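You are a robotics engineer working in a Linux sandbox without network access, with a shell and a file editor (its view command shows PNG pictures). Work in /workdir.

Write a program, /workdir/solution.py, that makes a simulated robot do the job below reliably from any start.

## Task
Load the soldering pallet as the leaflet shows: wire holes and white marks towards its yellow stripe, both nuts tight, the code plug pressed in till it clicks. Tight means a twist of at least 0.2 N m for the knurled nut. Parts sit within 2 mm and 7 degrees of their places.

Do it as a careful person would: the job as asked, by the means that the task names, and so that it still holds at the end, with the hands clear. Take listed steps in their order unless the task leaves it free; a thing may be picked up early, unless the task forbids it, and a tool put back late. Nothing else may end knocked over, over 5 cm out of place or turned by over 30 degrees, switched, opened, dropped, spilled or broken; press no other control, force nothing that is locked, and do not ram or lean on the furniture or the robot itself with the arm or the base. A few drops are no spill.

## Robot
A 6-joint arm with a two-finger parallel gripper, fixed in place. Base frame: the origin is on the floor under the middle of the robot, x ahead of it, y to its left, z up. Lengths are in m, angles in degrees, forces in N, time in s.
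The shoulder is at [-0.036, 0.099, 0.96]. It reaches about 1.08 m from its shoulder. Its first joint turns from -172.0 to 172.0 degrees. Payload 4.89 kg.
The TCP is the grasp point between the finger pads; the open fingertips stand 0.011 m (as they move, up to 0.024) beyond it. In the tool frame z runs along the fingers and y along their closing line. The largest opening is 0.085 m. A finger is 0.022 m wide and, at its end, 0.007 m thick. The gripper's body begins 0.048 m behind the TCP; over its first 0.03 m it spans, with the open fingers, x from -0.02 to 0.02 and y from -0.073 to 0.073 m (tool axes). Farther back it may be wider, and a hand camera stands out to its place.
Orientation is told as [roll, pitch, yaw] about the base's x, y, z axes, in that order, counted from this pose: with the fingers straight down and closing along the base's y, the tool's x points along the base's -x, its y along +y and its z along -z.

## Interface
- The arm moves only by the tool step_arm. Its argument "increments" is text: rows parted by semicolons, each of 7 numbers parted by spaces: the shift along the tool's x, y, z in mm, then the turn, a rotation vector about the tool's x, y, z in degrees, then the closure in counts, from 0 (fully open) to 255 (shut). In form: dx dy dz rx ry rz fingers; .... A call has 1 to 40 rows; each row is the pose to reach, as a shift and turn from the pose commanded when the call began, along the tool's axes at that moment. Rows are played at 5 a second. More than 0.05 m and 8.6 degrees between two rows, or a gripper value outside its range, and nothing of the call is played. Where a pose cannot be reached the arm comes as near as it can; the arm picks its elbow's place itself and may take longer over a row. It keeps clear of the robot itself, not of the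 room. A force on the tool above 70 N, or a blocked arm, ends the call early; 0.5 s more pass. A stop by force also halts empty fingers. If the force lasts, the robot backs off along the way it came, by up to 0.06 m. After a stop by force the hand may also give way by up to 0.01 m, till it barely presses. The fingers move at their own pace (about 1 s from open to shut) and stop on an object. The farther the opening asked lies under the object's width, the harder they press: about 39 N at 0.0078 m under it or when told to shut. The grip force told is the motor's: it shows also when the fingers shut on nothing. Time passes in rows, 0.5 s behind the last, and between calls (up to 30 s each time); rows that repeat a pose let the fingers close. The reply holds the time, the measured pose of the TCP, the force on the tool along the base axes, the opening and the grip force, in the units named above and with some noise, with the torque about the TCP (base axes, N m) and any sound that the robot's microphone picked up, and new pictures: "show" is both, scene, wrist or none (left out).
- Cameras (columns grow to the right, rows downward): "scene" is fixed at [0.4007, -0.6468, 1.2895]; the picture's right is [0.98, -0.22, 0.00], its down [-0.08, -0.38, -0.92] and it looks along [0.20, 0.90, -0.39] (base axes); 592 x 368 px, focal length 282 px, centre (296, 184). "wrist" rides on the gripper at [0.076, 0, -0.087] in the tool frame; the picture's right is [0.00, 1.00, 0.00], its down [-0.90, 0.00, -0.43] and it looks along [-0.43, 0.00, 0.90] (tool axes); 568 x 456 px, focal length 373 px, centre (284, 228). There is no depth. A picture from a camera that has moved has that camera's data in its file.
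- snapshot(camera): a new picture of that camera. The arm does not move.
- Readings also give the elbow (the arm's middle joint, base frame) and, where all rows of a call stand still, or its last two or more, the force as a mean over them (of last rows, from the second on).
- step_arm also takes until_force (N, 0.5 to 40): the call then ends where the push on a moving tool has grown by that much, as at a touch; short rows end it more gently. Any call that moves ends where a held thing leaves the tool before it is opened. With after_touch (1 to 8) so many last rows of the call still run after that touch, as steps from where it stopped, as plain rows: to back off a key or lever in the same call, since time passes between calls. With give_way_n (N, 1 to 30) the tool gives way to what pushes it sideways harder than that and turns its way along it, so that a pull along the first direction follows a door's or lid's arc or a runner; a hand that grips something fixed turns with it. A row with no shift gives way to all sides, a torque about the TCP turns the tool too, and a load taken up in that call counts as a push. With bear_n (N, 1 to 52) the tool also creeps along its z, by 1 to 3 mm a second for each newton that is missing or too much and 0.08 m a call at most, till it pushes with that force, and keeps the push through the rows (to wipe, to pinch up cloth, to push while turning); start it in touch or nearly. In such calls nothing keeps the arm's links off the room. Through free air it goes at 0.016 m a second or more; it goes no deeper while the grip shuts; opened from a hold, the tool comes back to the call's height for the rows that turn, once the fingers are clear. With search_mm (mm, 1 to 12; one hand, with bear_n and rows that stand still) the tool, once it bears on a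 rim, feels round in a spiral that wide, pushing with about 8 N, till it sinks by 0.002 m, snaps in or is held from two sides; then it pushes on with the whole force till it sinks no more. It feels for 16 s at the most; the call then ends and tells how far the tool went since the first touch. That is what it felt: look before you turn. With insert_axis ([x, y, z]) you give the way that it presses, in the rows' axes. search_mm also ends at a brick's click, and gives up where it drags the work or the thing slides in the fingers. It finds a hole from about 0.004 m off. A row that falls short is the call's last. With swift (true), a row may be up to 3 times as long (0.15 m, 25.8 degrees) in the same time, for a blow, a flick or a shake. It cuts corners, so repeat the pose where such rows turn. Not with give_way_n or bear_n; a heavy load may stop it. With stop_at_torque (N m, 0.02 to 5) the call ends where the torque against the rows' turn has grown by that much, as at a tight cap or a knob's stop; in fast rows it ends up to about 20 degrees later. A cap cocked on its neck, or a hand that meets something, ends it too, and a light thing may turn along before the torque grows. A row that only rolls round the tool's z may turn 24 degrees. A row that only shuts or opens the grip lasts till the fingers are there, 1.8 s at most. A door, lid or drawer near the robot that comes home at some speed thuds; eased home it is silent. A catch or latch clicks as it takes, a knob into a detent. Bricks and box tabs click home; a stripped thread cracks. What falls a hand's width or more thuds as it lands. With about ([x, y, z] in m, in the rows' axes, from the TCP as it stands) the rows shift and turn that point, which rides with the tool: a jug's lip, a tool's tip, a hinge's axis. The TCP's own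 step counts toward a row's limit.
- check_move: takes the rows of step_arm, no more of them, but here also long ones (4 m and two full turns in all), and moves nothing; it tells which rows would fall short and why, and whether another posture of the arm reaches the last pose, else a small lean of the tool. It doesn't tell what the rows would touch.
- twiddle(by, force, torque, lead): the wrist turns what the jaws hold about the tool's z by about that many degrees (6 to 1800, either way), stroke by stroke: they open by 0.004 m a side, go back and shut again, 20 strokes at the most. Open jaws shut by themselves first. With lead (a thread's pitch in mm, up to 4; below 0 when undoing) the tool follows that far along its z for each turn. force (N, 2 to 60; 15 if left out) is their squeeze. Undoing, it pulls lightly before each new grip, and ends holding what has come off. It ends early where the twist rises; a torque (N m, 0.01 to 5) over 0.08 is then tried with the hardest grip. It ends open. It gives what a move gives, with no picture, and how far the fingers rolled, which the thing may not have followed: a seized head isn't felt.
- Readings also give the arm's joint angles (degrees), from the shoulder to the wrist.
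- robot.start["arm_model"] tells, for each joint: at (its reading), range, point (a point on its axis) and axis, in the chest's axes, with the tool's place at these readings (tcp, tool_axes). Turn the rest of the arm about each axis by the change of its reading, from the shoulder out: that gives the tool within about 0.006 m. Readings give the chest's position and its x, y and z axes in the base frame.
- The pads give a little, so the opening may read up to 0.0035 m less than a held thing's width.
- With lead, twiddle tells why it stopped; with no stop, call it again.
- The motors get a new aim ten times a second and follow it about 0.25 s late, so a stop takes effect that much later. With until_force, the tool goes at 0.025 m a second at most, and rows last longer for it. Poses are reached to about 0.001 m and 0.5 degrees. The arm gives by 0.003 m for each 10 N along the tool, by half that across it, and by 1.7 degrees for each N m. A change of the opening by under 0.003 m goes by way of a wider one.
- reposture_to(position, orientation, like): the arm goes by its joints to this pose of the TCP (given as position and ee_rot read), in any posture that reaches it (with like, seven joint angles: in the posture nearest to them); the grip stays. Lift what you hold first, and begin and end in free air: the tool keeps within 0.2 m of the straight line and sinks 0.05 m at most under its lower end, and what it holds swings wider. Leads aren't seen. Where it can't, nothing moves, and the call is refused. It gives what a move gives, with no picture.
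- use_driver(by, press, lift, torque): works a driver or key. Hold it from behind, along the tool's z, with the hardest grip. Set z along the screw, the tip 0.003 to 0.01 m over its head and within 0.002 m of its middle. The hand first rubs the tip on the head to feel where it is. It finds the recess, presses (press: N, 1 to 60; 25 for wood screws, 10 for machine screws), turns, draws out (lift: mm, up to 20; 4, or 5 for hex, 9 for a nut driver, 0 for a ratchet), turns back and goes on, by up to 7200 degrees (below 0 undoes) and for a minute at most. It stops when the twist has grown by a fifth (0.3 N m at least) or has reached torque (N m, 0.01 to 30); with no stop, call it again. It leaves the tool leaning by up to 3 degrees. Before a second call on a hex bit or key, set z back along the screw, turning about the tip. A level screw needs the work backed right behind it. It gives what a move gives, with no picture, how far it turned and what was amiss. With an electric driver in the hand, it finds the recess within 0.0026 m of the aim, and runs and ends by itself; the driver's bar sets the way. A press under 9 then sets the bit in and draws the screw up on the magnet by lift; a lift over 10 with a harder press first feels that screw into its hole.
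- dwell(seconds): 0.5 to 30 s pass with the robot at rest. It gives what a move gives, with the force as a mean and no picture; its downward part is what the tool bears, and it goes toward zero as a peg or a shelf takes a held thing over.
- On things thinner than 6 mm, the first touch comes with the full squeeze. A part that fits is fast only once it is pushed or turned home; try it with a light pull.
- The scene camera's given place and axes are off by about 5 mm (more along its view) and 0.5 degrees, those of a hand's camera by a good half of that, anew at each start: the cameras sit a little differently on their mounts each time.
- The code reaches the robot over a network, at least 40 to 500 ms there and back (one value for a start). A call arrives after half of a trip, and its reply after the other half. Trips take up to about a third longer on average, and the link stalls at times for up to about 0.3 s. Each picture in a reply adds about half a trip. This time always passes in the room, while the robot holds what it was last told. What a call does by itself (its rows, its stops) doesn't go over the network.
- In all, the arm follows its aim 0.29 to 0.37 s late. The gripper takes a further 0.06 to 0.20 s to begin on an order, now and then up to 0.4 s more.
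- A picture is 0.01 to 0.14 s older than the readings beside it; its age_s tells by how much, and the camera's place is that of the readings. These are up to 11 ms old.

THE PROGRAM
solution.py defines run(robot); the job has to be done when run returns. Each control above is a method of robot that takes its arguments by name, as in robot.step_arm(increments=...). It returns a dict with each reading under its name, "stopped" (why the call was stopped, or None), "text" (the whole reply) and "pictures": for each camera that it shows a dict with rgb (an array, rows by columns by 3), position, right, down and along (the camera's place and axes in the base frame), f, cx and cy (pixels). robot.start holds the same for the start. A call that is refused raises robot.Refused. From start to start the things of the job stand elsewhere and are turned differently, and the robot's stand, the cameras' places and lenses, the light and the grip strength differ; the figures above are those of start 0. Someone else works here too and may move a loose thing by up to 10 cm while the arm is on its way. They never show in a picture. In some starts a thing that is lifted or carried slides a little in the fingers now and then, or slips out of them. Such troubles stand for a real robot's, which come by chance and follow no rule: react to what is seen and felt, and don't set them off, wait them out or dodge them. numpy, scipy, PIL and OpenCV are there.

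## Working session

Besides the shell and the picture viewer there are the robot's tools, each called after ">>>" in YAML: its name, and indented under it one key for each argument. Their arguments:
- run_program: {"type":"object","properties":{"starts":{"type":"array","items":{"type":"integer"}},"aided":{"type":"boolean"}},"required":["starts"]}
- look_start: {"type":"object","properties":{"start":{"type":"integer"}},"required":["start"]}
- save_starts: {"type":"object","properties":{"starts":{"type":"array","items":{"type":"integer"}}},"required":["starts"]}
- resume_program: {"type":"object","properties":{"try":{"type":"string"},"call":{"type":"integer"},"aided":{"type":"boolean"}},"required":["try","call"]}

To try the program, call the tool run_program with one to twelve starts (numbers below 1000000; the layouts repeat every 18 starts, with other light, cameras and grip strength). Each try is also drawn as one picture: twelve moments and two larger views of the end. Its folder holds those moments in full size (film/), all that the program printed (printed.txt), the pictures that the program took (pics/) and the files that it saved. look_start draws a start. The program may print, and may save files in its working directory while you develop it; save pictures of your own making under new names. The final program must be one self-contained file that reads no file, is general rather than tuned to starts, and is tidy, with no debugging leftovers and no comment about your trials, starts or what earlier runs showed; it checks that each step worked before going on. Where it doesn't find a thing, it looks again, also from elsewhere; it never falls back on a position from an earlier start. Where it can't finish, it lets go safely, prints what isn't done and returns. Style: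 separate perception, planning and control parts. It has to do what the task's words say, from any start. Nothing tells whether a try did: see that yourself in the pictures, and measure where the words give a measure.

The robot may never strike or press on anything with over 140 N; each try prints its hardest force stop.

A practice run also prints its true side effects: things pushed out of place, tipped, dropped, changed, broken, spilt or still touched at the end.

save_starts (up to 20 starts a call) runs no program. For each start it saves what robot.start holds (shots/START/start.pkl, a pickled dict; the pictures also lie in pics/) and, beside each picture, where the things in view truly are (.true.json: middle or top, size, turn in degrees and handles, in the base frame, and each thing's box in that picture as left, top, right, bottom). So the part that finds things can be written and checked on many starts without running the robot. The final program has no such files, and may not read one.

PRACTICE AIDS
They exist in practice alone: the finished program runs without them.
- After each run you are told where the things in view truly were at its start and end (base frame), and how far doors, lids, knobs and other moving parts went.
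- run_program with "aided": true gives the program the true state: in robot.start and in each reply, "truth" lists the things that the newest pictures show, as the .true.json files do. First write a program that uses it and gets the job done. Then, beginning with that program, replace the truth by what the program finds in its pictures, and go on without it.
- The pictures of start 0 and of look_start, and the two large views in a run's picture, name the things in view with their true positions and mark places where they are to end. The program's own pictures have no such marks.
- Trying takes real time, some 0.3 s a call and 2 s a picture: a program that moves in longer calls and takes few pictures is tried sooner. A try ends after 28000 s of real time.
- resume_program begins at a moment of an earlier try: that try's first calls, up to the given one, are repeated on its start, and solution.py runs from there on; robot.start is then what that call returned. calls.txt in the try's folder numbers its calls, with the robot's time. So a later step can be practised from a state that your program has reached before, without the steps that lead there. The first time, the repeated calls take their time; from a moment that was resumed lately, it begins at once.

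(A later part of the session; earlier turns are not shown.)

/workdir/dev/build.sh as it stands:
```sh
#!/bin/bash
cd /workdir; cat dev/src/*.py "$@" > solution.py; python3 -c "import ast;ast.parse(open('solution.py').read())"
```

```bash
cd /workdir; for s in 108 109 114 117 122; do echo "== $s"; awk '/FAULT/{f=1} f' runs/025_start$s/log.txt | grep -E "FAULT|stock|identify|pick|NOT|GONE|STOP|!!|UNFORE|in place board v\[[0-9]+," | cut -c1-170; done
```

```text
== 108
   567 FAULT dropped board (-29.8 2.4 29.9) 7
   569 !! Setback: the board has slipped out of the fingers.
   593 stock v73-76 bar:1.62 board:1.33 nut:1.90 nut:1.75 plug:1.63 board:1.58 missing []
   620 identify board v[80, 81, 82] lead 0.17 e0.96 a0.81 at (3.3 28.8 38.8) tilt 15 
   620  pick D  c2.0 w64 tip(-8.0 0.0 -2.8) tilt 15>0 play 7/4
   679 identify board v[87, 88, 89] lead 0.16 e0.95 a0.57 at (-140.9 -3.9 13.7) tilt 0 
   696 identify knurled nut v[90, 91, 92] lead 0.42 e0.81 a0.87 at (-122.9 14.5 20.4) tilt 0 
   696  pick A0  c0.2 w26 tip(-0.6 0.0 4.1) tilt 8>8 play 7/7
   748 identify board v[95, 96, 97] lead 0.18 e0.87 a0.83 at (-140.7 -4.1 13.6) tilt 0 
   748  pick D  c1.0 w46 tip(0.0 0.0 -4.3) tilt 0>0 play 7/4
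   780 FAULT dropped board (-52.1 14.1 39.4) -16
   783 !! Setback: the board has slipped out of the fingers.
   813 stock v102-105 bar:1.62 nut:1.75 plug:1.63 nut:1.90 board:1.60 missing []
   843 identify board v[109, 110, 111] lead 0.19 e0.93 a0.68 at (13.6 -18.4 38.4) tilt 9 
   843  pick D  c2.6 w46 tip(0.0 9.9 -1.9) tilt 6>15 play 7/4
   904  in place board v[116, 117, 118] e0.92 a0.76 w0.98 (-0.3 0.1 0.1) [0.0 0.1 0.3] 
   904  in place board v[116, 117, 118] e0.89 a0.79 w0.98 (0.2 -0.2 0.1) [0.1 0.2 0.1] 
   904  in place board v[116, 117, 118] e0.91 a0.82 w0.98 (0.1 0.3 0.1) [0.4 0.2 0.2] 
   904 !! Not done: a clamp bar is not in its place; a knurled nut is not in its place; a knurled nut is not in its place; a code plug is not in its place.
   904 !! cpu 117 s, 119 views, 207 MB
== 109
   702 FAULT dropped board (-51.3 9.0 29.5) 9
   705 !! Setback: the board has slipped out of the fingers.
   733 stock v88-91 bar:1.47 board:1.60 nut:1.31 nut:1.29 plug:1.52 board:1.50 missing []
   764 identify board v[95, 96, 97] lead 0.19 e0.94 a0.59 at (7.7 43.2 32.9) tilt 22 
   764  pick D  c2.1 w64 tip(1.1 0.0 -3.4) tilt 9>15 play 7/4
   821 identify board v[102, 103, 104] lead 0.20 e0.95 a0.77 at (-108.6 118.6 13.7) tilt 0 
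   821  pick D  c1.0 w46 tip(0.0 0.0 -4.3) tilt 0>0 play 7/4
   851 FAULT dropped board (-29.1 12.8 34.4) 7
   854 !! Setback: the board has slipped out of the fingers.
   879 stock v109-112 bar:1.47 nut:1.31 nut:1.29 plug:1.52 board:1.71 missing []
   893 identify board v[113, 114, 115] lead 0.21 e0.94 a0.81 at (10.2 -45.1 37.1) tilt 10 
   893  pick D  c2.4 w46 tip(0.0 4.7 -2.5) tilt 3>7 play 7/4
   952  in place board v[120, 121, 122] e0.87 a0.75 w0.98 (-0.2 0.1 0.1) [0.1 0.1 0.0] 
   952  in place board v[120, 121, 122] e0.89 a0.75 w0.98 (-0.3 -0.2 0.2) [0.3 0.4 -0.1] 
   952  in place board v[120, 121, 122] e0.90 a0.78 w0.97 (-0.3 0.1 0.2) [0.4 0.2 -0.0] 
   952 !! Not done: a clamp bar is not in its place; a knurled nut is not in its place; a knurled nut is not in its place; a code plug is not in its place.
   952 !! cpu 113 s, 123 views, 274 MB
== 114
   564 FAULT dropped board (-33.4 11.2 39.3) 19
   566 !! Setback: the board has slipped out of the fingers.
   590 stock v73-76 bar:1.75 board:1.65 nut:1.88 nut:1.81 plug:1.43 board:1.66 missing []
   617 identify board v[80, 81, 82] lead 0.19 e0.93 a0.81 at (11.4 33.7 34.0) tilt 18 
   617  pick A0  c3.9 w46 tip(0.0 10.6 2.4) tilt 39>52 play 7/7
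   687 identify board v[85, 86, 87] lead 0.20 e0.94 a0.83 at (-161.6 -0.9 14.0) tilt 0 
   687  pick D  c1.0 w46 tip(0.0 0.0 -4.3) tilt 0>0 play 7/4
   749 identify board v[92, 93, 94] lead 0.19 e0.93 a0.77 at (-157.7 79.2 13.7) tilt 0 
   749  pick D  c1.0 w46 tip(0.0 0.0 -4.3) tilt 0>0 play 7/4
   776 FAULT dropped board (-58.0 -2.4 35.1) 19
   778 !! Setback: the board has slipped out of the fingers.
   805 stock v99-102 bar:1.75 nut:1.88 nut:1.81 plug:1.43 board:1.70 missing []
   835 identify board v[106, 107, 108] lead 0.19 e0.94 a0.82 at (-2.6 -14.0 38.3) tilt 10 
   835  pick D  c1.3 w46 tip(0.0 5.1 -2.8) tilt 10>0 play 7/4
   889  in place board v[113, 114, 115] e0.90 a0.79 w0.98 (-0.1 -0.0 0.2) [0.2 0.1 -0.4] 
   889  in place board v[113, 114, 115] e0.87 a0.78 w0.99 (0.1 0.2 0.2) [0.3 0.1 -0.2] 
   889  in place board v[113, 114, 115] e0.89 a0.80 w0.98 (-0.3 -0.4 0.1) [0.2 -0.1 -0.1] 
   889 !! Not done: a clamp bar is not in its place; a knurled nut is not in its place; a knurled nut is not in its place; a code plug is not in its place.
   889 !! cpu 108 s, 116 views, 209 MB
== 117
   574 FAULT dropped board (-26.7 -0.1 35.5) -16
   576 !! Setback: the board has slipped out of the fingers.
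   597 stock v81-84 board:1.42 nut:1.78 nut:1.73 plug:1.53 bar:1.89 board:1.56 missing []
   621 identify board v[88, 89, 90] lead 0.22 e0.92 a0.81 at (0.2 25.9 36.8) tilt 10 
   621  pick D  c2.0 w64 tip(-4.0 0.0 -1.8) tilt 10>0 play 7/4
   675 identify board v[95, 96, 97] lead 0.20 e0.93 a0.77 at (-114.2 -91.7 13.7) tilt 0 
   675  pick D  c1.0 w46 tip(0.0 0.0 -4.3) tilt 0>0 play 7/4
   698 FAULT dropped board (-28.1 12.6 33.3) -28
   701 !! Setback: the board has slipped out of the fingers.
   724 stock v102-105 nut:1.78 nut:1.73 plug:1.53 bar:1.89 board:1.59 missing []
   751 identify board v[109, 110, 111] lead 0.21 e0.90 a0.78 at (12.9 -42.7 35.7) tilt 5 
   751  pick D  c2.5 w64 tip(3.8 0.0 -1.2) tilt 3>8 play 7/4
   802  in place board v[116, 117, 118] e0.91 a0.76 w0.98 (0.3 -0.3 0.3) [0.1 -0.1 -0.0] 
   802  in place board v[116, 117, 118] e0.91 a0.75 w0.99 (0.1 0.1 0.3) [0.1 0.1 -0.0] 
   802  in place board v[116, 117, 118] e0.90 a0.77 w0.99 (0.2 -0.3 0.4) [0.0 0.1 0.1] 
   802 !! Not done: a clamp bar is not in its place; a knurled nut is not in its place; a knurled nut is not in its place; a code plug is not in its place.
   802 !! cpu 116 s, 119 views, 215 MB
== 122
   750 FAULT dropped board (-48.6 -12.7 32.9) 15
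   752 !! Setback: the board has slipped out of the fingers.
   777 stock v92-95 bar:1.90 board:1.65 nut:1.72 nut:1.71 plug:1.14 board:1.54 missing []
   804 identify board v[99, 100, 101] lead 0.15 e0.94 a0.57 at (-12.6 48.8 33.1) tilt 26 
   804  pick A15  c3.3 w64 tip(-9.6 0.0 0.1) tilt 13>23 play 7/7
   864 identify board v[104, 105, 106] lead 0.22 e0.95 a0.80 at (-61.8 222.4 8.6) tilt 0 
   864  pick D SKIM c4.6 w46 tip(0.0 -10.9 3.0) tilt 8>8 play 7/4
   932 identify board v[111, 112, 113] lead 0.20 e0.96 a0.82 at (-124.3 -67.4 13.5) tilt 0 
   932  pick D  c1.0 w46 tip(0.0 0.0 -4.3) tilt 0>0 play 7/4
   956 FAULT dropped board (-20.3 -7.6 28.5) -2
   958 !! Setback: the board has slipped out of the fingers.
   984 stock v118-121 bar:1.90 nut:1.72 nut:1.71 plug:1.14 board:1.51 missing []
   998 identify board v[122, 123, 124] lead 0.19 e0.94 a0.80 at (-5.9 -44.2 33.4) tilt 25 
   998  pick D  c3.3 w64 tip(-10.0 0.0 -2.4) tilt 7>22 play 7/4
  1060  in place board v[129, 130, 131] e0.89 a0.75 w0.98 (-0.1 0.1 -0.1) [0.4 0.3 0.1] 
  1060  in place board v[129, 130, 131] e0.89 a0.76 w0.98 (0.1 -0.1 -0.0) [0.3 0.1 -0.1] 
  1060  in place board v[129, 130, 131] e0.88 a0.79 w0.98 (-0.1 -0.2 -0.1) [0.3 -0.1 -0.3] 
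  1060 !! Not done: a clamp bar is not in its place; a knurled nut is not in its place; a knurled nut is not in its place; a code plug is not in its place.
  1060 !! cpu 145 s, 132 views, 265 MB
```

```bash
cd /workdir/dev; ./build.sh; python3 lint.py; cp -r src src_v7; cp ../solution.py solution_026.py; diff solution_024.py ../solution.py; grep -nE "_say|pickle|open\(|truth|harness" ../solution.py; awk 'length>104' ../solution.py | wc -l; wc -l ../solution.py; ls ../runs | sed 's/.*start//' | sort -n | uniq | tr '\n' ' '
```

```text
unused globals ['FRONT', 'run']
unused methods/attrs []
unknown attrs ['CELL']
long lines 0 of 2696
375a376,380
> # A board drawn coarsely, so that its rings and its stripe weigh as much as its green.
> MARKED_BOARD = Shape("board", [BOARD.bulk, *[
>     block((x - 5.5, x + 5.5), (y - 5.5, y + 5.5), coat(1.6), "mark")
>     for x, y, *_ in (*BOARD_HOLES, (-6, -29.5), (3, -29.5), (12, -29.5))]], spacing=12)
> 
582a588,590
>     marks = np.maximum(filtered(green, cv2.MORPH_CLOSE, 9 * MM) - green,
>                        gold * filtered(green, cv2.MORPH_DILATE, 7 * MM))
> 
587a596
>         "mark": ramp(blur(marks, 1.5 * MM * view.f / max(reach, 0.1)), 0, 0.6),
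870a880,887
> def taken_by_a_board(T, things):
>     """Whether, seen from above, a board at that pose would be one of the things over again."""
>     corners = apply(T, BOARD.corners)[:, None, :2]
>     gaps = [np.linalg.norm(corners - thing.corners[:, :2], axis=-1)
>             for thing in things if thing.shape is BOARD]
>     return any(max(gap.min(axis=0).max(), gap.min(axis=1).max()) < 11 * MM for gap in gaps)
> 
> 
879c896,897
<         buried = any(thing.depth(heart).max() > 2 * MM for thing in screens)
---
>         buried = (any(thing.depth(heart).max() > 2 * MM for thing in screens)
>                   or shape is BOARD and taken_by_a_board(fit.pose, screens))
885a904,923
> def boards_by_marks(point, views, screens):
>     """Likely poses of a board that lies face up near a point, and is none of the screens.
> 
>     Unlike its outline, a board's marks stand out also where it lies on another board."""
>     def best_free(poses, scores, count):
>         kept = []
>         for T in poses[np.argsort(-scores)[:400]]:
>             if len(kept) < count and not taken_by_a_board(T, screens + kept):
>                 kept.append(Thing(BOARD, T))
>         return np.reshape([board.pose for board in kept], (-1, 4, 4))
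> 
>     steps, seeds = np.arange(-36, 37, 3) * MM, []
>     level = pose(turn(Z, np.arange(0.0, 360, 6))[:, None], point + list(product(steps, steps, [0])))
>     for view in views:
>         scores = np.concatenate([agreement(MARKED_BOARD, some, [view]) for some in level])
>         best = best_free(np.concatenate(level), scores, 4)
>         seeds += [shifted(best, rise * MM * unit(view.eye - point)) for rise in range(-12, 29, 8)]
>     return best_free(*climb(MARKED_BOARD, np.concatenate(seeds), views, 3 * MM, 12, rounds=16), 4)
> 
> 
899a938,939
>     if shape is BOARD:
>         guesses += list(boards_by_marks(point, views, screens))
1096a1137,1146
> def find_stacked(board, views, known):
>     """A further board that plainly lies on a known one, or None."""
>     views, screens = best_views(views, board.centre, 4), near(known, board.centre, 0.09)
>     if len(views) < 2:
>         return None
>     fit = rank(BOARD, boards_by_marks(board.centre, views, screens), views, screens)[0]
>     found = Thing(BOARD, fit.pose, fit.merit)
>     return found if not found.doubtful and fit.edges > 0.7 and fit.in_view > 0.4 else None
> 
> 
1269a1320,1323
>     def under_a_board(self, place):
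>         """Whether a board, loose or loaded, hides the part in a place."""
>         return any(thing.shape is BOARD and thing.lies_on(self.loaded[place]) for thing in self.things)
> 
1328a1383,1385
>         for board in [thing for thing in self.things if thing.shape is BOARD]:
>             stacked = self.missing(BOARD) > 0 and find_stacked(board, views, self.things)
>             self.loose += [stacked] if stacked else []
2463c2520
<         """A loose part for the place: one that lies there already, else the least covered."""
---
>         """A loose part for the place: one that lies there or on the pallet, else the least covered."""
2468a2526
>             there = scene.lying_in(place)
2470d2527
<                 there = scene.lying_in(place)
2472c2529,2532
<                     part not in there, len(scene.lying_on(part)), -part.merit))
---
>                     part not in there, not part.lies_on(scene.pallet), len(scene.lying_on(part)),
>                     -part.merit))
>             if there:
>                 self.make_room(place.shape, there)      # the part may be hidden under them
2487,2488c2547,2548
<     def make_room(self, part, others):
<         """Sets aside the first of the other parts that can be gripped."""
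---
>     def make_room(self, shape, others):
>         """Sets aside the first that can be gripped of the parts in the way of one of that shape."""
2495c2555
<         raise Setback(f"the fingers can't get at the {part.shape.name}")
---
>         raise Setback(f"the fingers can't get at the {shape.name}")
2521c2581
<                 self.make_room(part, in_the_way)
---
>                 self.make_room(part.shape, in_the_way)
2531c2591
<                 self.make_room(part, scene.beside(part))
---
>                 self.make_room(part.shape, scene.beside(part))
2592,2593c2652,2655
<             if self.uninspected.intersection(places):
<                 return partial(self.inspect, self.uninspected.intersection(places))
---
>             due = [place for place in places
>                    if place in self.uninspected and not self.scene.under_a_board(place)]
>             if due:
>                 return partial(self.inspect, due)
17
2696 ../solution.py
0 1 2 3 4 5 6 7 9 11 12 13 14 15 17 18 19 20 21 22 23 24 25 26 27 28 29 30 31 32 33 34 35 37 38 39 40 43 44 46 48 49 51 52 54 57 58 59 60 61 63 65 68 69 71 76 77 78 79 82 83 85 94 101 108 109 110 114 115 116 117 120 122 123 124 125 129 134 
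```

>>> run_program:
  starts: [141,146,147,148,149,151,154,155,156,157,160,161]

```text
start 141: the program ran to its end; ended at 1794 s after 702 calls; force stops 0; side effects: none; picture: runs/026_start141/film.png
truly, at the start (base frame, m): screw terminal middle [0.577, 0.553, 0.759], turned -65.0 degrees; cube relay middle [0.462, 0.5, 0.751], turned 33.0 degrees; relay board middle [0.534, 0.417, 0.754], turned -80.0 degrees; screw terminal middle [0.528, 0.479, 0.751], turned -157.0 degrees; cube relay middle [0.636, 0.503, 0.748], turned 31.0 degrees; relay board middle [0.548, 0.339, 0.754], turned 100.0 degrees; screw terminal middle [0.765, 0.581, 0.751], turned 149.0 degrees; cube relay middle [0.777, 0.29, 0.751], turned -75.0 degrees; relay board middle [0.568, 0.217, 0.752], turned 101.0 degrees; clamp bar middle [0.666, 0.122, 0.761], turned -6.0 degrees; knurled nut middle [0.775, 0.385, 0.746], turned 87.0 degrees; code plug middle [0.791, 0.195, 0.757], turned -26.0 degrees; red board tray middle [-0.015, 0.68, 0.766], turned 0.0 degrees; small board rest middle [0.548, 0.339, 0.746], turned -80.0 degrees
truly, at the end (base frame, m): relay board middle [0.674, 0.263, 0.772], turned -90.0 degrees; screw terminal middle [0.653, 0.263, 0.765], turned -90.0 degrees; cube relay middle [0.688, 0.407, 0.765], turned -90.0 degrees; relay board middle [0.674, 0.335, 0.772], turned -90.0 degrees; screw terminal middle [0.653, 0.407, 0.765], turned -90.0 degrees; cube relay middle [0.689, 0.335, 0.765], turned -90.0 degrees; relay board middle [0.673, 0.407, 0.772], turned -90.0 degrees; clamp bar middle [0.669, 0.335, 0.778], turned 90.0 degrees; knurled nut middle [0.669, 0.211, 0.791], turned 1.0 degrees; knurled nut middle [0.669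, 0.459, 0.791], turned -118.0 degrees; code plug middle [0.712, 0.213, 0.766], turned -57.0 degrees; soldering pallet middle [0.674, 0.335, 0.766], turned -90.0 degrees; small board rest middle [0.548, 0.339, 0.746], turned -80.0 degrees; flat parts block middle [0.606, 0.571, 0.744], turned -91.0 degrees; leaflet middle [0.938, 0.387, 0.873], turned -86.0 degrees; clamp parts block middle [0.657, 0.094, 0.747], turned -96.0 degrees
truly, parts that move: blue mailer left inner wall turns from 90 (shut) to 0 (open) degrees: 0 at the start, 0 to 0 on the way, 0 at the end; blue mailer left wall top turns from 90 (shut) to 0 (open) degrees: 0 at the start, 0 to 0 on the way, 0 at the end; blue mailer left outer wall turns from 90 (shut) to 0 (open) degrees: -0 at the start, -0 to -0 on the way, -0 at the end; blue mailer left front ear turns from 90 (shut) to 0 (open) degrees: -0 at the start, -0 to -0 on the way, -0 at the end; blue mailer left back ear turns from 90 (shut) to 0 (open) degrees: 0 at the start, 0 to 0 on the way, 0 at the end; blue mailer left lid wing turns from 90 (shut) to 0 (open) degrees: 0 at the start, 0 to 0 on the way, 0 at the end
Setback: the fingers didn't close on the screw terminal as they should.
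Setback: the knurled nut is not where it was thought to be.
Setback: the knurled nut is not where it was thought to be.
The pallet is loaded.

start 146: the program ran to its end; ended at 1237 s after 573 calls; force stops 0; side effects: none; picture: runs/026_start146/film.png
truly, at the start (base frame, m): screw terminal middle [0.302, 0.741, 0.751], turned -159.0 degrees; relay board middle [0.358, 0.555, 0.754], turned -94.0 degrees; screw terminal middle [0.514, 0.672, 0.759], turned -18.0 degrees; relay board middle [0.354, 0.485, 0.759], turned 86.0 degrees; cube relay middle [0.307, 0.655, 0.751], turned -63.0 degrees; relay board middle [0.347, 0.396, 0.754], turned -94.0 degrees; clamp bar middle [0.486, 0.259, 0.761], turned -3.0 degrees; knurled nut middle [0.297, 0.307, 0.746], turned -143.0 degrees; knurled nut middle [0.348, 0.504, 0.753], turned 105.0 degrees; small board rest middle [0.352, 0.476, 0.746], turned -94.0 degrees
truly, at the end (base frame, m): screw terminal middle [0.504, 0.413, 0.765], turned -90.0 degrees; cube relay middle [0.54, 0.413, 0.765], turned -91.0 degrees; relay board middle [0.525, 0.557, 0.772], turned -90.0 degrees; screw terminal middle [0.504, 0.485, 0.765], turned -90.0 degrees; cube relay middle [0.54, 0.557, 0.765], turned -90.0 degrees; relay board middle [0.525, 0.413, 0.772], turned -90.0 degrees; screw terminal middle [0.504, 0.557, 0.765], turned -90.0 degrees; cube relay middle [0.54, 0.485, 0.765], turned -90.0 degrees; relay board middle [0.525, 0.485, 0.772], turned -90.0 degrees; clamp bar middle [0.52, 0.485, 0.778], turned 90.0 degrees; knurled nut middle [0.52, 0.361, 0.791], turned -143.0 degrees; code plug middle [0.563, 0.363, 0.766], turned 17.0 degrees; soldering pallet middle [0.525,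 0.485, 0.766], turned -90.0 degrees; small board rest middle [0.352, 0.476, 0.746], turned -94.0 degrees; flat parts block middle [0.455, 0.707, 0.744], turned -90.0 degrees; leaflet middle [0.773, 0.466, 0.873], turned -88.0 degrees
truly, parts that move: blue mailer left inner wall turns from 90 (shut) to 0 (open) degrees: 0 at the start, 0 to 0 on the way, 0 at the end; blue mailer left wall top turns from 90 (shut) to 0 (open) degrees: 0 at the start, 0 to 0 on the way, 0 at the end; blue mailer left outer wall turns from 90 (shut) to 0 (open) degrees: -0 at the start, -0 to -0 on the way, -0 at the end; blue mailer left front ear turns from 90 (shut) to 0 (open) degrees: -0 at the start, -0 to -0 on the way, -0 at the end; blue mailer left back ear turns from 90 (shut) to 0 (open) degrees: 0 at the start, 0 to 0 on the way, 0 at the end; blue mailer left lid wing turns from 90 (shut) to 0 (open) degrees: 0 at the start, 0 to 0 on the way, 0 at the end
Setback: the relay has slipped out of the fingers.
The pallet is loaded.

start 147: the program ran to its end; ended at 1548 s after 682 calls; force stops 0; side effects: none; picture: runs/026_start147/film.png
truly, at the start (base frame, m): screw terminal middle [0.61, 0.715, 0.756], turned 117.0 degrees; relay board middle [0.466, 0.514, 0.754], turned -90.0 degrees; screw terminal middle [0.538, 0.526, 0.751], turned 92.0 degrees; cube relay middle [0.4, 0.65, 0.751], turned 171.0 degrees; relay board middle [0.466, 0.434, 0.754], turned 90.0 degrees; screw terminal middle [0.45, 0.572, 0.751], turned -32.0 degrees; cube relay middle [0.757, 0.518, 0.751], turned -154.0 degrees; relay board middle [0.466, 0.354, 0.754], turned -90.0 degrees; clamp bar middle [0.643, 0.072, 0.756], turned 65.0 degrees;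 knurled nut middle [0.669, 0.245, 0.752], turned 5.0 degrees; knurled nut middle [0.541, 0.252, 0.746], turned 95.0 degrees; code plug middle [0.709, 0.29, 0.757], turned -27.0 degrees; small board rest middle [0.466, 0.434, 0.746], turned -90.0 degrees; soldering pallet middle [0.625, 0.435, 0.766], turned -90.0 degrees; clamp parts block middle [0.57, 0.186, 0.747], turned -89.0 degrees; plug carton middle [0.442, 0.075, 0.748], turned -85.0 degrees
truly, at the end (base frame, m): screw terminal middle [0.603, 0.436, 0.765], turned -90.0 degrees; cube relay middle [0.639, 0.508, 0.765], turned -90.0 degrees; relay board middle [0.625, 0.436, 0.772], turned -90.0 degrees; screw terminal middle [0.603, 0.507, 0.765], turned -90.0 degrees; cube relay middle [0.64, 0.364, 0.765], turned -90.0 degrees; relay board middle [0.625, 0.508, 0.772], turned -90.0 degrees; screw terminal middle [0.603, 0.363, 0.765], turned -90.0 degrees; cube relay middle [0.639, 0.436, 0.765], turned -90.0 degrees; relay board middle [0.625, 0.364, 0.772], turned -90.0 degrees; clamp bar middle [0.62, 0.435, 0.778], turned 90.0 degrees; knurled nut middle [0.619, 0.312, 0.791], turned 80.0 degrees; code plug middle [0.662, 0.314, 0.766], turned 13.0 degrees; soldering pallet middle [0.624, 0.436, 0.766], turned -90.0 degrees; small board rest middle [0.466, 0.434, 0.746], turned -90.0 degrees; flat parts block middle [0.555, 0.657, 0.744], turned -90.0 degrees; leaflet middle [0.901, 0.385, 0.873], turned -88.0 degrees
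truly, parts that move: blue mailer left inner wall turns from 90 (shut) to 0 (open) degrees: -0 at the start, -0 to -0 on the way, -0 at the end; blue mailer left wall top turns from 90 (shut) to 0 (open) degrees: 0 at the start, 0 to 0 on the way, 0 at the end; blue mailer left outer wall turns from 90 (shut) to 0 (open) degrees: -0 at the start, -0 to -0 on the way, 0 at the end; blue mailer left front ear turns from 90 (shut) to 0 (open) degrees: -0 at the start, -0 to -0 on the way, -0 at the end; blue mailer left back ear turns from 90 (shut) to 0 (open) degrees: 0 at the start, 0 to 0 on the way, -0 at the end; blue mailer left lid wing turns from 90 (shut) to 0 (open) degrees: 0 at the start, 0 to 0 on the way, -0 at the end; blue mailer lid turns from 90 (shut) to 0 (open) degrees: -0 at the start, -0 to -0 on the way, -0 at the end; blue mailer back wall turns from 90 (shut) to 0 (open) degrees: 0 at the start, 0 to 0 on the way, 0 at the end
Setback: the fingers didn't close on the screw terminal as they should.
Setback: there is no free way for the arm.
The pallet is loaded.

start 148: the program ran to its end; ended at 1319 s after 511 calls; force stops 0; side effects: none; picture: runs/026_start148/film.png
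truly, at the start (base frame, m): screw terminal middle [0.412, 0.706, 0.751], turned -56.0 degrees; cube relay middle [0.696, 0.609, 0.751], turned -73.0 degrees; relay board middle [0.51, 0.553, 0.754], turned -88.0 degrees; screw terminal middle [0.741, 0.533, 0.751], turned -153.0 degrees; cube relay middle [0.427, 0.401, 0.751], turned 144.0 degrees; relay board middle [0.512, 0.473, 0.754], turned 92.0 degrees; screw terminal middle [0.431, 0.567, 0.751], turned 162.0 degrees; cube relay middle [0.424, 0.515, 0.751], turned 54.0 degrees; relay board middle [0.515, 0.393, 0.754], turned -88.0 degrees; clamp bar middle [0.581, 0.238, 0.761], turned 0.0 degrees; knurled nut middle [0.745, 0.183, 0.746], turned 115.0 degrees; knurled nut middle [0.522, 0.28, 0.746], turned -34.0 degrees; code plug middle [0.467, 0.289, 0.757], turned -156.0 degrees; small board rest middle [0.512, 0.473, 0.746], turned -88.0 degrees; soldering pallet middle [0.625, 0.435, 0.766], turned -90.0 degrees
truly, at the end (base frame, m): screw terminal middle [0.604, 0.507, 0.765], turned -90.0 degrees; cube relay middle [0.64, 0.507, 0.765], turned -90.0 degrees; relay board middle [0.625, 0.363, 0.772], turned -90.0 degrees; screw terminal middle [0.604, 0.435, 0.765], turned -90.0 degrees; cube relay middle [0.64, 0.363, 0.765], turned -90.0 degrees; relay board middle [0.625, 0.435, 0.772], turned -90.0 degrees; screw terminal middle [0.604, 0.363, 0.765], turned -90.0 degrees; cube relay middle [0.64, 0.435, 0.765], turned -90.0 degrees; relay board middle [0.625, 0.507, 0.772], turned -90.0 degrees; clamp bar middle [0.621, 0.435, 0.778], turned 90.0 degrees; knurled nut middle [0.62, 0.311, 0.791], turned 139.0 degrees; knurled nut middle [0.62, 0.559, 0.791], turned 63.0 degrees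; code plug middle [0.663, 0.313, 0.766], turned -107.0 degrees; soldering pallet middle [0.625, 0.435, 0.766], turned -90.0 degrees; small board rest middle [0.512, 0.473, 0.746], turned -88.0 degrees; flat parts block middle [0.555, 0.657, 0.744], turned -90.0 degrees
truly, parts that move: blue mailer left inner wall turns from 90 (shut) to 0 (open) degrees: 0 at the start, 0 to 0 on the way, 0 at the end; blue mailer left lid wing turns from 90 (shut) to 0 (open) degrees: 0 at the start, 0 to 0 on the way, 0 at the end
The pallet is loaded.

start 149: the program ran to its end; ended at 1157 s after 568 calls; force stops 0; side effects: none; picture: runs/026_start149/film.png
truly, at the start (base frame, m): screw terminal middle [0.614, 0.612, 0.755], turned -125.0 degrees; cube relay middle [0.75, 0.574, 0.751], turned 170.0 degrees; relay board middle [0.547, 0.408, 0.754], turned -102.0 degrees; screw terminal middle [0.773, 0.409, 0.751], turned -31.0 degrees; cube relay middle [0.794, 0.515, 0.751], turned 42.0 degrees; relay board middle [0.531, 0.33, 0.754], turned 78.0 degrees; screw terminal middle [0.613, 0.512, 0.759], turned -11.0 degrees; cube relay middle [0.473, 0.473, 0.751], turned 166.0 degrees; relay board middle [0.515, 0.251, 0.754], turned -102.0 degrees; clamp bar middle [0.706, -0.011, 0.746], turned 168.0 degrees; knurled nut middle [0.45, 0.1, 0.746], turned 65.0 degrees; knurled nut middle [0.646, 0.135, 0.761], turned 174.0 degrees; code plug middle [0.447, 0.178, 0.757], turned 64.0 degrees; small board rest middle [0.531, 0.33, 0.746], turned -102.0 degrees; flat parts block middle [0.62, 0.551, 0.744], turned -93.0 degrees; soldering pallet middle [0.675, 0.335, 0.766], turned -90.0 degrees
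truly, at the end (base frame, m): screw terminal middle [0.653, 0.407, 0.765], turned -90.0 degrees; cube relay middle [0.688, 0.262, 0.765], turned -90.0 degrees; relay board middle [0.673, 0.334, 0.772], turned -90.0 degrees; cube relay middle [0.688, 0.406, 0.765], turned -90.0 degrees; relay board middle [0.674, 0.406, 0.772], turned -90.0 degrees; screw terminal middle [0.652, 0.263, 0.765], turned -90.0 degrees; cube relay middle [0.688, 0.334, 0.765], turned -90.0 degrees; relay board middle [0.673, 0.262, 0.772], turned -90.0 degrees; clamp bar middle [0.669, 0.335, 0.778], turned -90.0 degrees; knurled nut middle [0.667, 0.211, 0.791], turned 77.0 degrees; code plug middle [0.71, 0.212, 0.766], turned 24.0 degrees; soldering pallet middle [0.673, 0.335, 0.766], turned -90.0 degrees; small board rest middle [0.531, 0.33, 0.746], turned -102.0 degrees; flat parts block middle [0.62, 0.551, 0.744], turned -93.0 degrees; leaflet middle [0.941, 0.317, 0.873], turned -85.0 degrees; clamp parts block middle [0.641, 0.117, 0.747], turned -92.0 degrees
truly, parts that move: blue mailer left inner wall turns from 90 (shut) to 0 (open) degrees: 0 at the start, 0 to 0 on the way, 0 at the end; blue mailer left wall top turns from 90 (shut) to 0 (open) degrees: 0 at the start, 0 to 0 on the way, 0 at the end; blue mailer left outer wall turns from 90 (shut) to 0 (open) degrees: -0 at the start, -0 to -0 on the way, -0 at the end; blue mailer left front ear turns from 90 (shut) to 0 (open) degrees: -0 at the start, -0 to -0 on the way, -0 at the end; blue mailer left back ear turns from 90 (shut) to 0 (open) degrees: 0 at the start, 0 to 0 on the way, 0 at the end; blue mailer left lid wing turns from 90 (shut) to 0 (open) degrees: 0 at the start, 0 to 0 on the way, 0 at the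 end; blue mailer back wall turns from 90 (shut) to 0 (open) degrees: -0 at the start, -0 to -0 on the way, -0 at the end; blue mailer lid turns from 90 (shut) to 0 (open) degrees: -0 at the start, -0 to -0 on the way, -0 at the end
Setback: the fingers didn't close on the screw terminal as they should.
The pallet is loaded.

start 151: the program ran to its end; ended at 1223 s after 578 calls; force stops 0; side effects: none; picture: runs/026_start151/film.png
truly, at the start (base frame, m): relay board middle [0.596, 0.42, 0.754], turned -104.0 degrees; cube relay middle [0.795, 0.537, 0.751], turned -152.0 degrees; relay board middle [0.576, 0.342, 0.754], turned 76.0 degrees; screw terminal middle [0.809, 0.318, 0.751], turned -49.0 degrees; relay board middle [0.556, 0.265, 0.754], turned -104.0 degrees; clamp bar middle [0.516, 0.425, 0.749], turned 76.0 degrees; knurled nut middle [0.648, 0.015, 0.746], turned -18.0 degrees; knurled nut middle [0.821, 0.361, 0.746], turned 102.0 degrees; code plug middle [0.699, -0.032, 0.757], turned -123.0 degrees; clamp parts block middle [0.675, 0.11, 0.747], turned -90.0 degrees; small board rest middle [0.576, 0.342, 0.746], turned -104.0 degrees; plug carton middle [0.542, -0.025, 0.748], turned -85.0 degrees; soldering pallet middle [0.725, 0.335, 0.766], turned -90.0 degrees; blue mailer left inner wall middle [0.635, -0.077, 0.741], turned to 0.0 degrees (shut 90.0, open 0.0); blue mailer left wall top middle [0.635, -0.109, 0.741], turned to 0.0 degrees (shut 90.0, open 0.0); blue mailer left outer wall middle [0.635, -0.142, 0.741], turned to -0.0 degrees (shut 90.0, open 0.0)
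truly, at the end (base frame, m): cube relay middle [0.739, 0.262, 0.765], turned -90.0 degrees; relay board middle [0.724, 0.335, 0.772], turned -90.0 degrees; screw terminal middle [0.704, 0.407, 0.765], turned -90.0 degrees; cube relay middle [0.74, 0.407, 0.765], turned -90.0 degrees; relay board middle [0.725, 0.407, 0.772], turned -91.0 degrees; screw terminal middle [0.703, 0.263, 0.765], turned -91.0 degrees; cube relay middle [0.739, 0.334, 0.765], turned -90.0 degrees; relay board middle [0.724, 0.263, 0.772], turned -91.0 degrees; clamp bar middle [0.72, 0.334, 0.778], turned 90.0 degrees; knurled nut middle [0.718, 0.211, 0.791], turned -16.0 degrees; knurled nut middle [0.72, 0.459, 0.791], turned -102.0 degrees; code plug middle [0.762, 0.213, 0.766], turned -140.0 degrees; soldering pallet middle [0.724, 0.335, 0.766], turned -90.0 degrees; small board rest middle [0.576, 0.342, 0.746], turned -104.0 degrees; flat parts block middle [0.659, 0.552, 0.744], turned -92.0 degrees; leaflet middle [0.965, 0.343, 0.873], turned -87.0 degrees
truly, parts that move: blue mailer left inner wall turns from 90 (shut) to 0 (open) degrees: 0 at the start, 0 to 0 on the way, 0 at the end; blue mailer left wall top turns from 90 (shut) to 0 (open) degrees: 0 at the start, 0 to 0 on the way, 0 at the end; blue mailer left outer wall turns from 90 (shut) to 0 (open) degrees: -0 at the start, -0 to -0 on the way, -0 at the end; blue mailer left front ear turns from 90 (shut) to 0 (open) degrees: -0 at the start, -0 to -0 on the way, -0 at the end; blue mailer left back ear turns from 90 (shut) to 0 (open) degrees: 0 at the start, 0 to 0 on the way, 0 at the end; blue mailer left lid wing turns from 90 (shut) to 0 (open) degrees: 0 at the start, 0 to 0 on the way, 0 at the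 end
The pallet is loaded.

start 154: the program ran to its end; ended at 1262 s after 590 calls; force stops 0; side effects: none; picture: runs/026_start154/film.png
truly, at the start (base frame, m): cube relay middle [0.468, 0.578, 0.751], turned -34.0 degrees; relay board middle [0.466, 0.486, 0.754], turned -89.0 degrees; screw terminal middle [0.407, 0.66, 0.751], turned 44.0 degrees; relay board middle [0.467, 0.406, 0.754], turned 91.0 degrees; screw terminal middle [0.408, 0.558, 0.751], turned 120.0 degrees; relay board middle [0.468, 0.326, 0.754], turned -89.0 degrees; clamp bar middle [0.563, 0.096, 0.756], turned 86.0 degrees; knurled nut middle [0.716, 0.267, 0.75], turned -115.0 degrees; knurled nut middle [0.485, 0.471, 0.761], turned 60.0 degrees; code plug middle [0.72, 0.442, 0.757], turned -161.0 degrees; clamp parts block middle [0.562, 0.223, 0.747], turned -90.0 degrees; board case middle [0.705, 0.06, 0.748], turned -6.0 degrees; blue mailer left inner wall middle [0.535, 0.023, 0.742], turned to -0.0 degrees (shut 90.0, open 0.0); plug carton middle [0.442, 0.075, 0.748], turned -85.0 degrees; blue mailer left wall top middle [0.535, -0.009, 0.741], turned to 0.0 degrees (shut 90.0, open 0.0); blue mailer left back ear middle [0.62, -0.05, 0.741], turned to 0.0 degrees (shut 90.0, open 0.0)
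truly, at the end (base frame, m): screw terminal middle [0.602, 0.507, 0.765], turned -90.0 degrees; cube relay middle [0.639, 0.363, 0.765], turned -90.0 degrees; relay board middle [0.624, 0.363, 0.772], turned -90.0 degrees; cube relay middle [0.638, 0.434, 0.765], turned -90.0 degrees; relay board middle [0.623, 0.506, 0.772], turned -90.0 degrees; cube relay middle [0.638, 0.507, 0.765], turned -90.0 degrees; relay board middle [0.624, 0.434, 0.772], turned -90.0 degrees; clamp bar middle [0.619, 0.434, 0.778], turned -90.0 degrees; knurled nut middle [0.619, 0.311, 0.791], turned -161.0 degrees; code plug middle [0.662, 0.313, 0.766], turned -129.0 degrees; soldering pallet middle [0.624, 0.435, 0.766], turned -90.0 degrees; small board rest middle [0.467, 0.406, 0.746], turned -89.0 degrees; flat parts block middle [0.555, 0.657, 0.744], turned -90.0 degrees; leaflet middle [0.874, 0.46, 0.873], turned -94.0 degrees; clamp parts block middle [0.562, 0.223, 0.747], turned -90.0 degrees; board case middle [0.705, 0.06, 0.748], turned -6.0 degrees
truly, parts that move: blue mailer left inner wall turns from 90 (shut) to 0 (open) degrees: -0 at the start, -0 to -0 on the way, -0 at the end; blue mailer left wall top turns from 90 (shut) to 0 (open) degrees: 0 at the start, 0 to 0 on the way, 0 at the end; blue mailer left back ear turns from 90 (shut) to 0 (open) degrees: 0 at the start, 0 to 0 on the way, 0 at the end; blue mailer left outer wall turns from 90 (shut) to 0 (open) degrees: -0 at the start, -0 to -0 on the way, -0 at the end; blue mailer left front ear turns from 90 (shut) to 0 (open) degrees: -0 at the start, -0 to -0 on the way, -0 at the end; blue mailer left lid wing turns from 90 (shut) to 0 (open) degrees: 0 at the start, 0 to 0 on the way, 0 at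 the end
The pallet is loaded.

start 155: the program ran to its end; ended at 1139 s after 559 calls; force stops 0; side effects: none; picture: runs/026_start155/film.png
truly, at the start (base frame, m): screw terminal middle [0.456, 0.362, 0.751], turned 30.0 degrees; cube relay middle [0.484, 0.543, 0.751], turned 100.0 degrees; relay board middle [0.535, 0.415, 0.754], turned -90.0 degrees; cube relay middle [0.451, 0.46, 0.751], turned -75.0 degrees; relay board middle [0.535, 0.335, 0.754], turned 90.0 degrees; screw terminal middle [0.476, 0.581, 0.751], turned 176.0 degrees; cube relay middle [0.562, 0.556, 0.759], turned -169.0 degrees; relay board middle [0.535, 0.255, 0.754], turned -90.0 degrees; clamp bar middle [0.72, 0.099, 0.761], turned -1.0 degrees; knurled nut middle [0.506, 0.068, 0.761], turned 165.0 degrees; knurled nut middle [0.713, 0.039, 0.746], turned 17.0 degrees; red board tray middle [-0.015, 0.68, 0.766], turned 0.0 degrees
truly, at the end (base frame, m): cube relay middle [0.69, 0.407, 0.765], turned -90.0 degrees; relay board middle [0.675, 0.335, 0.772], turned -90.0 degrees; screw terminal middle [0.655, 0.263, 0.765], turned -90.0 degrees; cube relay middle [0.69, 0.263, 0.765], turned -90.0 degrees; relay board middle [0.676, 0.263, 0.772], turned -90.0 degrees; screw terminal middle [0.654, 0.407, 0.765], turned -90.0 degrees; cube relay middle [0.69, 0.335, 0.765], turned -90.0 degrees; relay board middle [0.675, 0.407, 0.772], turned -90.0 degrees; clamp bar middle [0.671, 0.335, 0.778], turned 90.0 degrees; knurled nut middle [0.67, 0.211, 0.791], turned 140.0 degrees; code plug middle [0.713, 0.213, 0.766], turned -55.0 degrees; soldering pallet middle [0.675, 0.335, 0.766], turned -90.0 degrees; small board rest middle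 [0.535, 0.335, 0.746], turned -90.0 degrees; flat parts block middle [0.636, 0.553, 0.744], turned -89.0 degrees; leaflet middle [0.93, 0.366, 0.873], turned -94.0 degrees; clamp parts block middle [0.625, 0.11, 0.747], turned -90.0 degrees
truly, parts that move: blue mailer left inner wall turns from 90 (shut) to 0 (open) degrees: 0 at the start, 0 to 0 on the way, 0 at the end; blue mailer left wall top turns from 90 (shut) to 0 (open) degrees: 0 at the start, 0 to 0 on the way, 0 at the end; blue mailer left outer wall turns from 90 (shut) to 0 (open) degrees: -0 at the start, -0 to -0 on the way, -0 at the end; blue mailer left front ear turns from 90 (shut) to 0 (open) degrees: -0 at the start, -0 to -0 on the way, -0 at the end; blue mailer left back ear turns from 90 (shut) to 0 (open) degrees: 0 at the start, 0 to 0 on the way, 0 at the end; blue mailer left lid wing turns from 90 (shut) to 0 (open) degrees: 0 at the start, 0 to 0 on the way, 0 at the end; blue mailer back wall turns from 90 (shut) to 0 (open) degrees: -0 at the start, -0 to -0 on the way, -0 at the end
The pallet is loaded.

start 156: the program ran to its end; ended at 1297 s after 584 calls; force stops 0; side effects: none; picture: runs/026_start156/film.png
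truly, at the start (base frame, m): screw terminal middle [0.448, 0.489, 0.759], turned 64.0 degrees; cube relay middle [0.356, 0.535, 0.751], turned 90.0 degrees; relay board middle [0.425, 0.375, 0.754], turned -89.0 degrees; screw terminal middle [0.438, 0.434, 0.751], turned -64.0 degrees; cube relay middle [0.36, 0.418, 0.751], turned -86.0 degrees; relay board middle [0.426, 0.295, 0.754], turned 91.0 degrees; screw terminal middle [0.523, 0.472, 0.759], turned 57.0 degrees; cube relay middle [0.481, 0.532, 0.759], turned 175.0 degrees; relay board middle [0.426, 0.215, 0.754], turned -89.0 degrees; clamp bar middle [0.444, 0.221, 0.761], turned -84.0 degrees; knurled nut middle [0.399, -0.042, 0.762], turned 26.0 degrees; knurled nut middle [0.464, 0.001, 0.746], turned 144.0 degrees; code plug middle [0.495, 0.17, 0.757], turned 143.0 degrees; soldering pallet middle [0.575, 0.285, 0.766], turned -90.0 degrees; leaflet middle [0.783, 0.251, 0.873], turned -91.0 degrees; small board rest middle [0.426, 0.295, 0.746], turned -89.0 degrees
truly, at the end (base frame, m): screw terminal middle [0.554, 0.356, 0.765], turned -90.0 degrees; cube relay middle [0.59, 0.356, 0.765], turned -90.0 degrees; relay board middle [0.575, 0.356, 0.772], turned -90.0 degrees; screw terminal middle [0.553, 0.284, 0.765], turned -90.0 degrees; cube relay middle [0.589, 0.284, 0.765], turned -90.0 degrees; relay board middle [0.574, 0.212, 0.772], turned -90.0 degrees; screw terminal middle [0.553, 0.212, 0.765], turned -90.0 degrees; cube relay middle [0.589, 0.212, 0.765], turned -90.0 degrees; relay board middle [0.575, 0.284, 0.772], turned -90.0 degrees; clamp bar middle [0.57, 0.284, 0.778], turned -90.0 degrees; knurled nut middle [0.57, 0.408, 0.791], turned -124.0 degrees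; knurled nut middle [0.569, 0.16, 0.791], turned -128.0 degrees; code plug middle [0.612, 0.162, 0.766], turned 116.0 degrees; soldering pallet middle [0.574, 0.284, 0.766], turned -90.0 degrees; small board rest middle [0.426, 0.295, 0.746], turned -89.0 degrees; leaflet middle [0.783, 0.251, 0.873], turned -91.0 degrees
truly, parts that move: blue mailer left inner wall turns from 90 (shut) to 0 (open) degrees: 0 at the start, 0 to 0 on the way, 0 at the end; blue mailer left lid wing turns from 90 (shut) to 0 (open) degrees: 0 at the start, 0 to 0 on the way, 0 at the end; blue mailer left back ear turns from 90 (shut) to 0 (open) degrees: 0 at the start, 0 to 0 on the way, 0 at the end; blue mailer left wall top turns from 90 (shut) to 0 (open) degrees: 0 at the start, 0 to 0 on the way, 0 at the end; blue mailer left front ear turns from 90 (shut) to 0 (open) degrees: -0 at the start, -0 to -0 on the way, -0 at the end
The pallet is loaded.

start 157: the program ran to its end; ended at 1164 s after 558 calls; force stops 0; side effects: none; picture: runs/026_start157/film.png
truly, at the start (base frame, m): cube relay middle [0.407, 0.625, 0.751], turned 127.0 degrees; relay board middle [0.485, 0.465, 0.754], turned -90.0 degrees; screw terminal middle [0.728, 0.556, 0.751], turned 113.0 degrees; cube relay middle [0.409, 0.344, 0.751], turned 127.0 degrees; relay board middle [0.485, 0.385, 0.754], turned 90.0 degrees; screw terminal middle [0.733, 0.476, 0.751], turned 54.0 degrees; cube relay middle [0.729, 0.367, 0.751], turned 173.0 degrees; relay board middle [0.485, 0.305, 0.754], turned -90.0 degrees; clamp bar middle [0.583, 0.194, 0.761], turned 5.0 degrees; knurled nut middle [0.489, 0.064, 0.746], turned -56.0 degrees; knurled nut middle [0.545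, 0.366, 0.746], turned -85.0 degrees; code plug middle [0.403, 0.215, 0.757], turned 132.0 degrees; small board rest middle [0.485, 0.385, 0.746], turned -90.0 degrees; flat parts block middle [0.555, 0.607, 0.744], turned -90.0 degrees; soldering pallet middle [0.625, 0.385, 0.766], turned -90.0 degrees; clamp parts block middle [0.58, 0.166, 0.747], turned -85.0 degrees
truly, at the end (base frame, m): cube relay middle [0.639, 0.384, 0.765], turned -90.0 degrees; relay board middle [0.624, 0.385, 0.772], turned -90.0 degrees; screw terminal middle [0.603, 0.313, 0.765], turned -90.0 degrees; cube relay middle [0.639, 0.312, 0.765], turned -90.0 degrees; relay board middle [0.624, 0.457, 0.772], turned -90.0 degrees; screw terminal middle [0.604, 0.457, 0.765], turned -91.0 degrees; cube relay middle [0.639, 0.456, 0.765], turned -90.0 degrees; relay board middle [0.624, 0.313, 0.772], turned -90.0 degrees; clamp bar middle [0.62, 0.385, 0.778], turned 90.0 degrees; knurled nut middle [0.618, 0.261, 0.791], turned -49.0 degrees; code plug middle [0.662, 0.263, 0.766], turned 88.0 degrees; soldering pallet middle [0.624, 0.385, 0.766], turned -90.0 degrees; small board rest middle [0.485, 0.385, 0.746], turned -90.0 degrees; flat parts block middle [0.555, 0.607, 0.744], turned -90.0 degrees; leaflet middle [0.866, 0.376, 0.873], turned -89.0 degrees; clamp parts block middle [0.58, 0.166, 0.747], turned -85.0 degrees
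truly, parts that move: blue mailer left inner wall turns from 90 (shut) to 0 (open) degrees: 0 at the start, 0 to 0 on the way, 0 at the end; blue mailer left wall top turns from 90 (shut) to 0 (open) degrees: 0 at the start, 0 to 0 on the way, 0 at the end; blue mailer left outer wall turns from 90 (shut) to 0 (open) degrees: -0 at the start, -0 to -0 on the way, -0 at the end; blue mailer left front ear turns from 90 (shut) to 0 (open) degrees: -0 at the start, -0 to -0 on the way, -0 at the end; blue mailer left back ear turns from 90 (shut) to 0 (open) degrees: 0 at the start, 0 to 0 on the way, 0 at the end; blue mailer left lid wing turns from 90 (shut) to 0 (open) degrees: 0 at the start, 0 to 0 on the way, 0 at the end; blue mailer back wall turns from 90 (shut) to 0 (open) degrees: -0 at the start, -0 to -0 on the way, -0 at the end; blue mailer front wall turns from 90 (shut) to 0 (open) degrees: 0 at the start, 0 to 0 on the way, 0 at the end
The pallet is loaded.

start 160: the program ran to its end; ended at 1381 s after 680 calls; force stops 0; side effects: none; picture: runs/026_start160/film.png
truly, at the start (base frame, m): screw terminal middle [0.588, 0.409, 0.751], turned -175.0 degrees; relay board middle [0.493, 0.429, 0.754], turned -85.0 degrees; screw terminal middle [0.45, 0.592, 0.751], turned -32.0 degrees; cube relay middle [0.554, 0.594, 0.759], turned 41.0 degrees; relay board middle [0.499, 0.35, 0.754], turned 95.0 degrees; relay board middle [0.506, 0.27, 0.754], turned -85.0 degrees; clamp bar middle [0.526, 0.224, 0.761], turned 91.0 degrees; knurled nut middle [0.713, 0.093, 0.746], turned 36.0 degrees; knurled nut middle [0.613, 0.085, 0.746], turned -131.0 degrees; code plug middle [0.588, 0.25, 0.757], turned -102.0 degrees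; red board tray middle [-0.015, 0.73, 0.766], turned 0.0 degrees
truly, at the end (base frame, m): screw terminal middle [0.654, 0.312, 0.765], turned -90.0 degrees; cube relay middle [0.69, 0.312, 0.765], turned -90.0 degrees; relay board middle [0.675, 0.456, 0.772], turned -90.0 degrees; cube relay middle [0.69, 0.456, 0.765], turned -90.0 degrees; relay board middle [0.675, 0.384, 0.772], turned -90.0 degrees; screw terminal middle [0.655, 0.456, 0.765], turned -91.0 degrees; cube relay middle [0.69, 0.384, 0.765], turned -90.0 degrees; relay board middle [0.675, 0.313, 0.772], turned -90.0 degrees; clamp bar middle [0.671, 0.384, 0.778], turned 90.0 degrees; knurled nut middle [0.67, 0.26, 0.791], turned -49.0 degrees; code plug middle [0.713, 0.262, 0.766], turned -142.0 degrees; soldering pallet middle [0.675, 0.384, 0.766], turned -90.0 degrees; small board rest middle [0.499, 0.35, 0.746], turned -85.0 degrees; flat parts block middle [0.58, 0.597, 0.744], turned -91.0 degrees; leaflet middle [0.926, 0.388, 0.873], turned -85.0 degrees; clamp parts block middle [0.625, 0.16, 0.747], turned -90.0 degrees
truly, parts that move: blue mailer left inner wall turns from 90 (shut) to 0 (open) degrees: 0 at the start, 0 to 0 on the way, 0 at the end; blue mailer left wall top turns from 90 (shut) to 0 (open) degrees: 0 at the start, 0 to 0 on the way, 0 at the end; blue mailer left outer wall turns from 90 (shut) to 0 (open) degrees: -0 at the start, -0 to -0 on the way, -0 at the end; blue mailer left front ear turns from 90 (shut) to 0 (open) degrees: -0 at the start, -0 to -0 on the way, -0 at the end; blue mailer left back ear turns from 90 (shut) to 0 (open) degrees: 0 at the start, 0 to 0 on the way, 0 at the end; blue mailer left lid wing turns from 90 (shut)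 to 0 (open) degrees: 0 at the start, 0 to 0 on the way, 0 at the end
Setback: the relay has slipped out of the fingers.
Setback: the relay is not where it was thought to be.
Setback: the relay has slipped out of the fingers.
Setback: the board has slipped out of the fingers.
The pallet is loaded.

start 161: the program ran to its end; ended at 1471 s after 633 calls; force stops 0; side effects: none; picture: runs/026_start161/film.png
truly, at the start (base frame, m): screw terminal middle [0.516, 0.583, 0.751], turned 88.0 degrees; cube relay middle [0.708, 0.593, 0.748], turned -12.0 degrees; relay board middle [0.601, 0.511, 0.754], turned -95.0 degrees; screw terminal middle [0.523, 0.665, 0.751], turned -17.0 degrees; cube relay middle [0.764, 0.644, 0.748], turned -176.0 degrees; relay board middle [0.594, 0.431, 0.754], turned 85.0 degrees; screw terminal middle [0.84, 0.42, 0.751], turned 12.0 degrees; cube relay middle [0.819, 0.584, 0.751], turned -1.0 degrees; relay board middle [0.587, 0.352, 0.754], turned -95.0 degrees; clamp bar middle [0.567, 0.123, 0.761], turned -87.0 degrees; knurled nut middle [0.595, 0.317, 0.749], turned -173.0 degrees; knurled nut middle [0.516, 0.409, 0.746], turned 71.0 degrees; code plug middle [0.728, 0.049, 0.757], turned 94.0 degrees; plug carton middle [0.542, 0.075, 0.748], turned -85.0 degrees; clamp parts block middle [0.674, 0.218, 0.747], turned -93.0 degrees; blue mailer left inner wall middle [0.635, 0.023, 0.741], turned to 0.0 degrees (shut 90.0, open 0.0)
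truly, at the end (base frame, m): screw terminal middle [0.704, 0.507, 0.765], turned -90.0 degrees; cube relay middle [0.74, 0.435, 0.765], turned -90.0 degrees; relay board middle [0.725, 0.507, 0.772], turned -90.0 degrees; cube relay middle [0.741, 0.507, 0.765], turned -90.0 degrees; relay board middle [0.725, 0.435, 0.772], turned -90.0 degrees; screw terminal middle [0.704, 0.363, 0.765], turned -90.0 degrees; cube relay middle [0.74, 0.363, 0.765], turned -90.0 degrees; relay board middle [0.726, 0.363, 0.772], turned -90.0 degrees; clamp bar middle [0.721, 0.435, 0.778], turned 90.0 degrees; knurled nut middle [0.72, 0.559, 0.791], turned -75.0 degrees; knurled nut middle [0.72, 0.311, 0.791], turned 23.0 degrees; code plug middle [0.763, 0.313, 0.766], turned 72.0 degrees; soldering pallet middle [0.725, 0.435, 0.766], turned -90.0 degrees; small board rest middle [0.594, 0.431, 0.746], turned -95.0 degrees; flat parts block middle [0.655, 0.657, 0.744], turned -90.0 degrees; leaflet middle [1.005, 0.455, 0.873], turned -88.0 degrees
truly, parts that move: blue mailer left inner wall turns from 90 (shut) to 0 (open) degrees: 0 at the start, 0 to 0 on the way, 0 at the end; blue mailer left front ear turns from 90 (shut) to 0 (open) degrees: -0 at the start, -0 to -0 on the way, -0 at the end; blue mailer left wall top turns from 90 (shut) to 0 (open) degrees: 0 at the start, 0 to 0 on the way, 0 at the end; blue mailer left back ear turns from 90 (shut) to 0 (open) degrees: 0 at the start, 0 to 0 on the way, 0 at the end
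Setback: the fingers didn't close on the knurled nut as they should.
The pallet is loaded.
```

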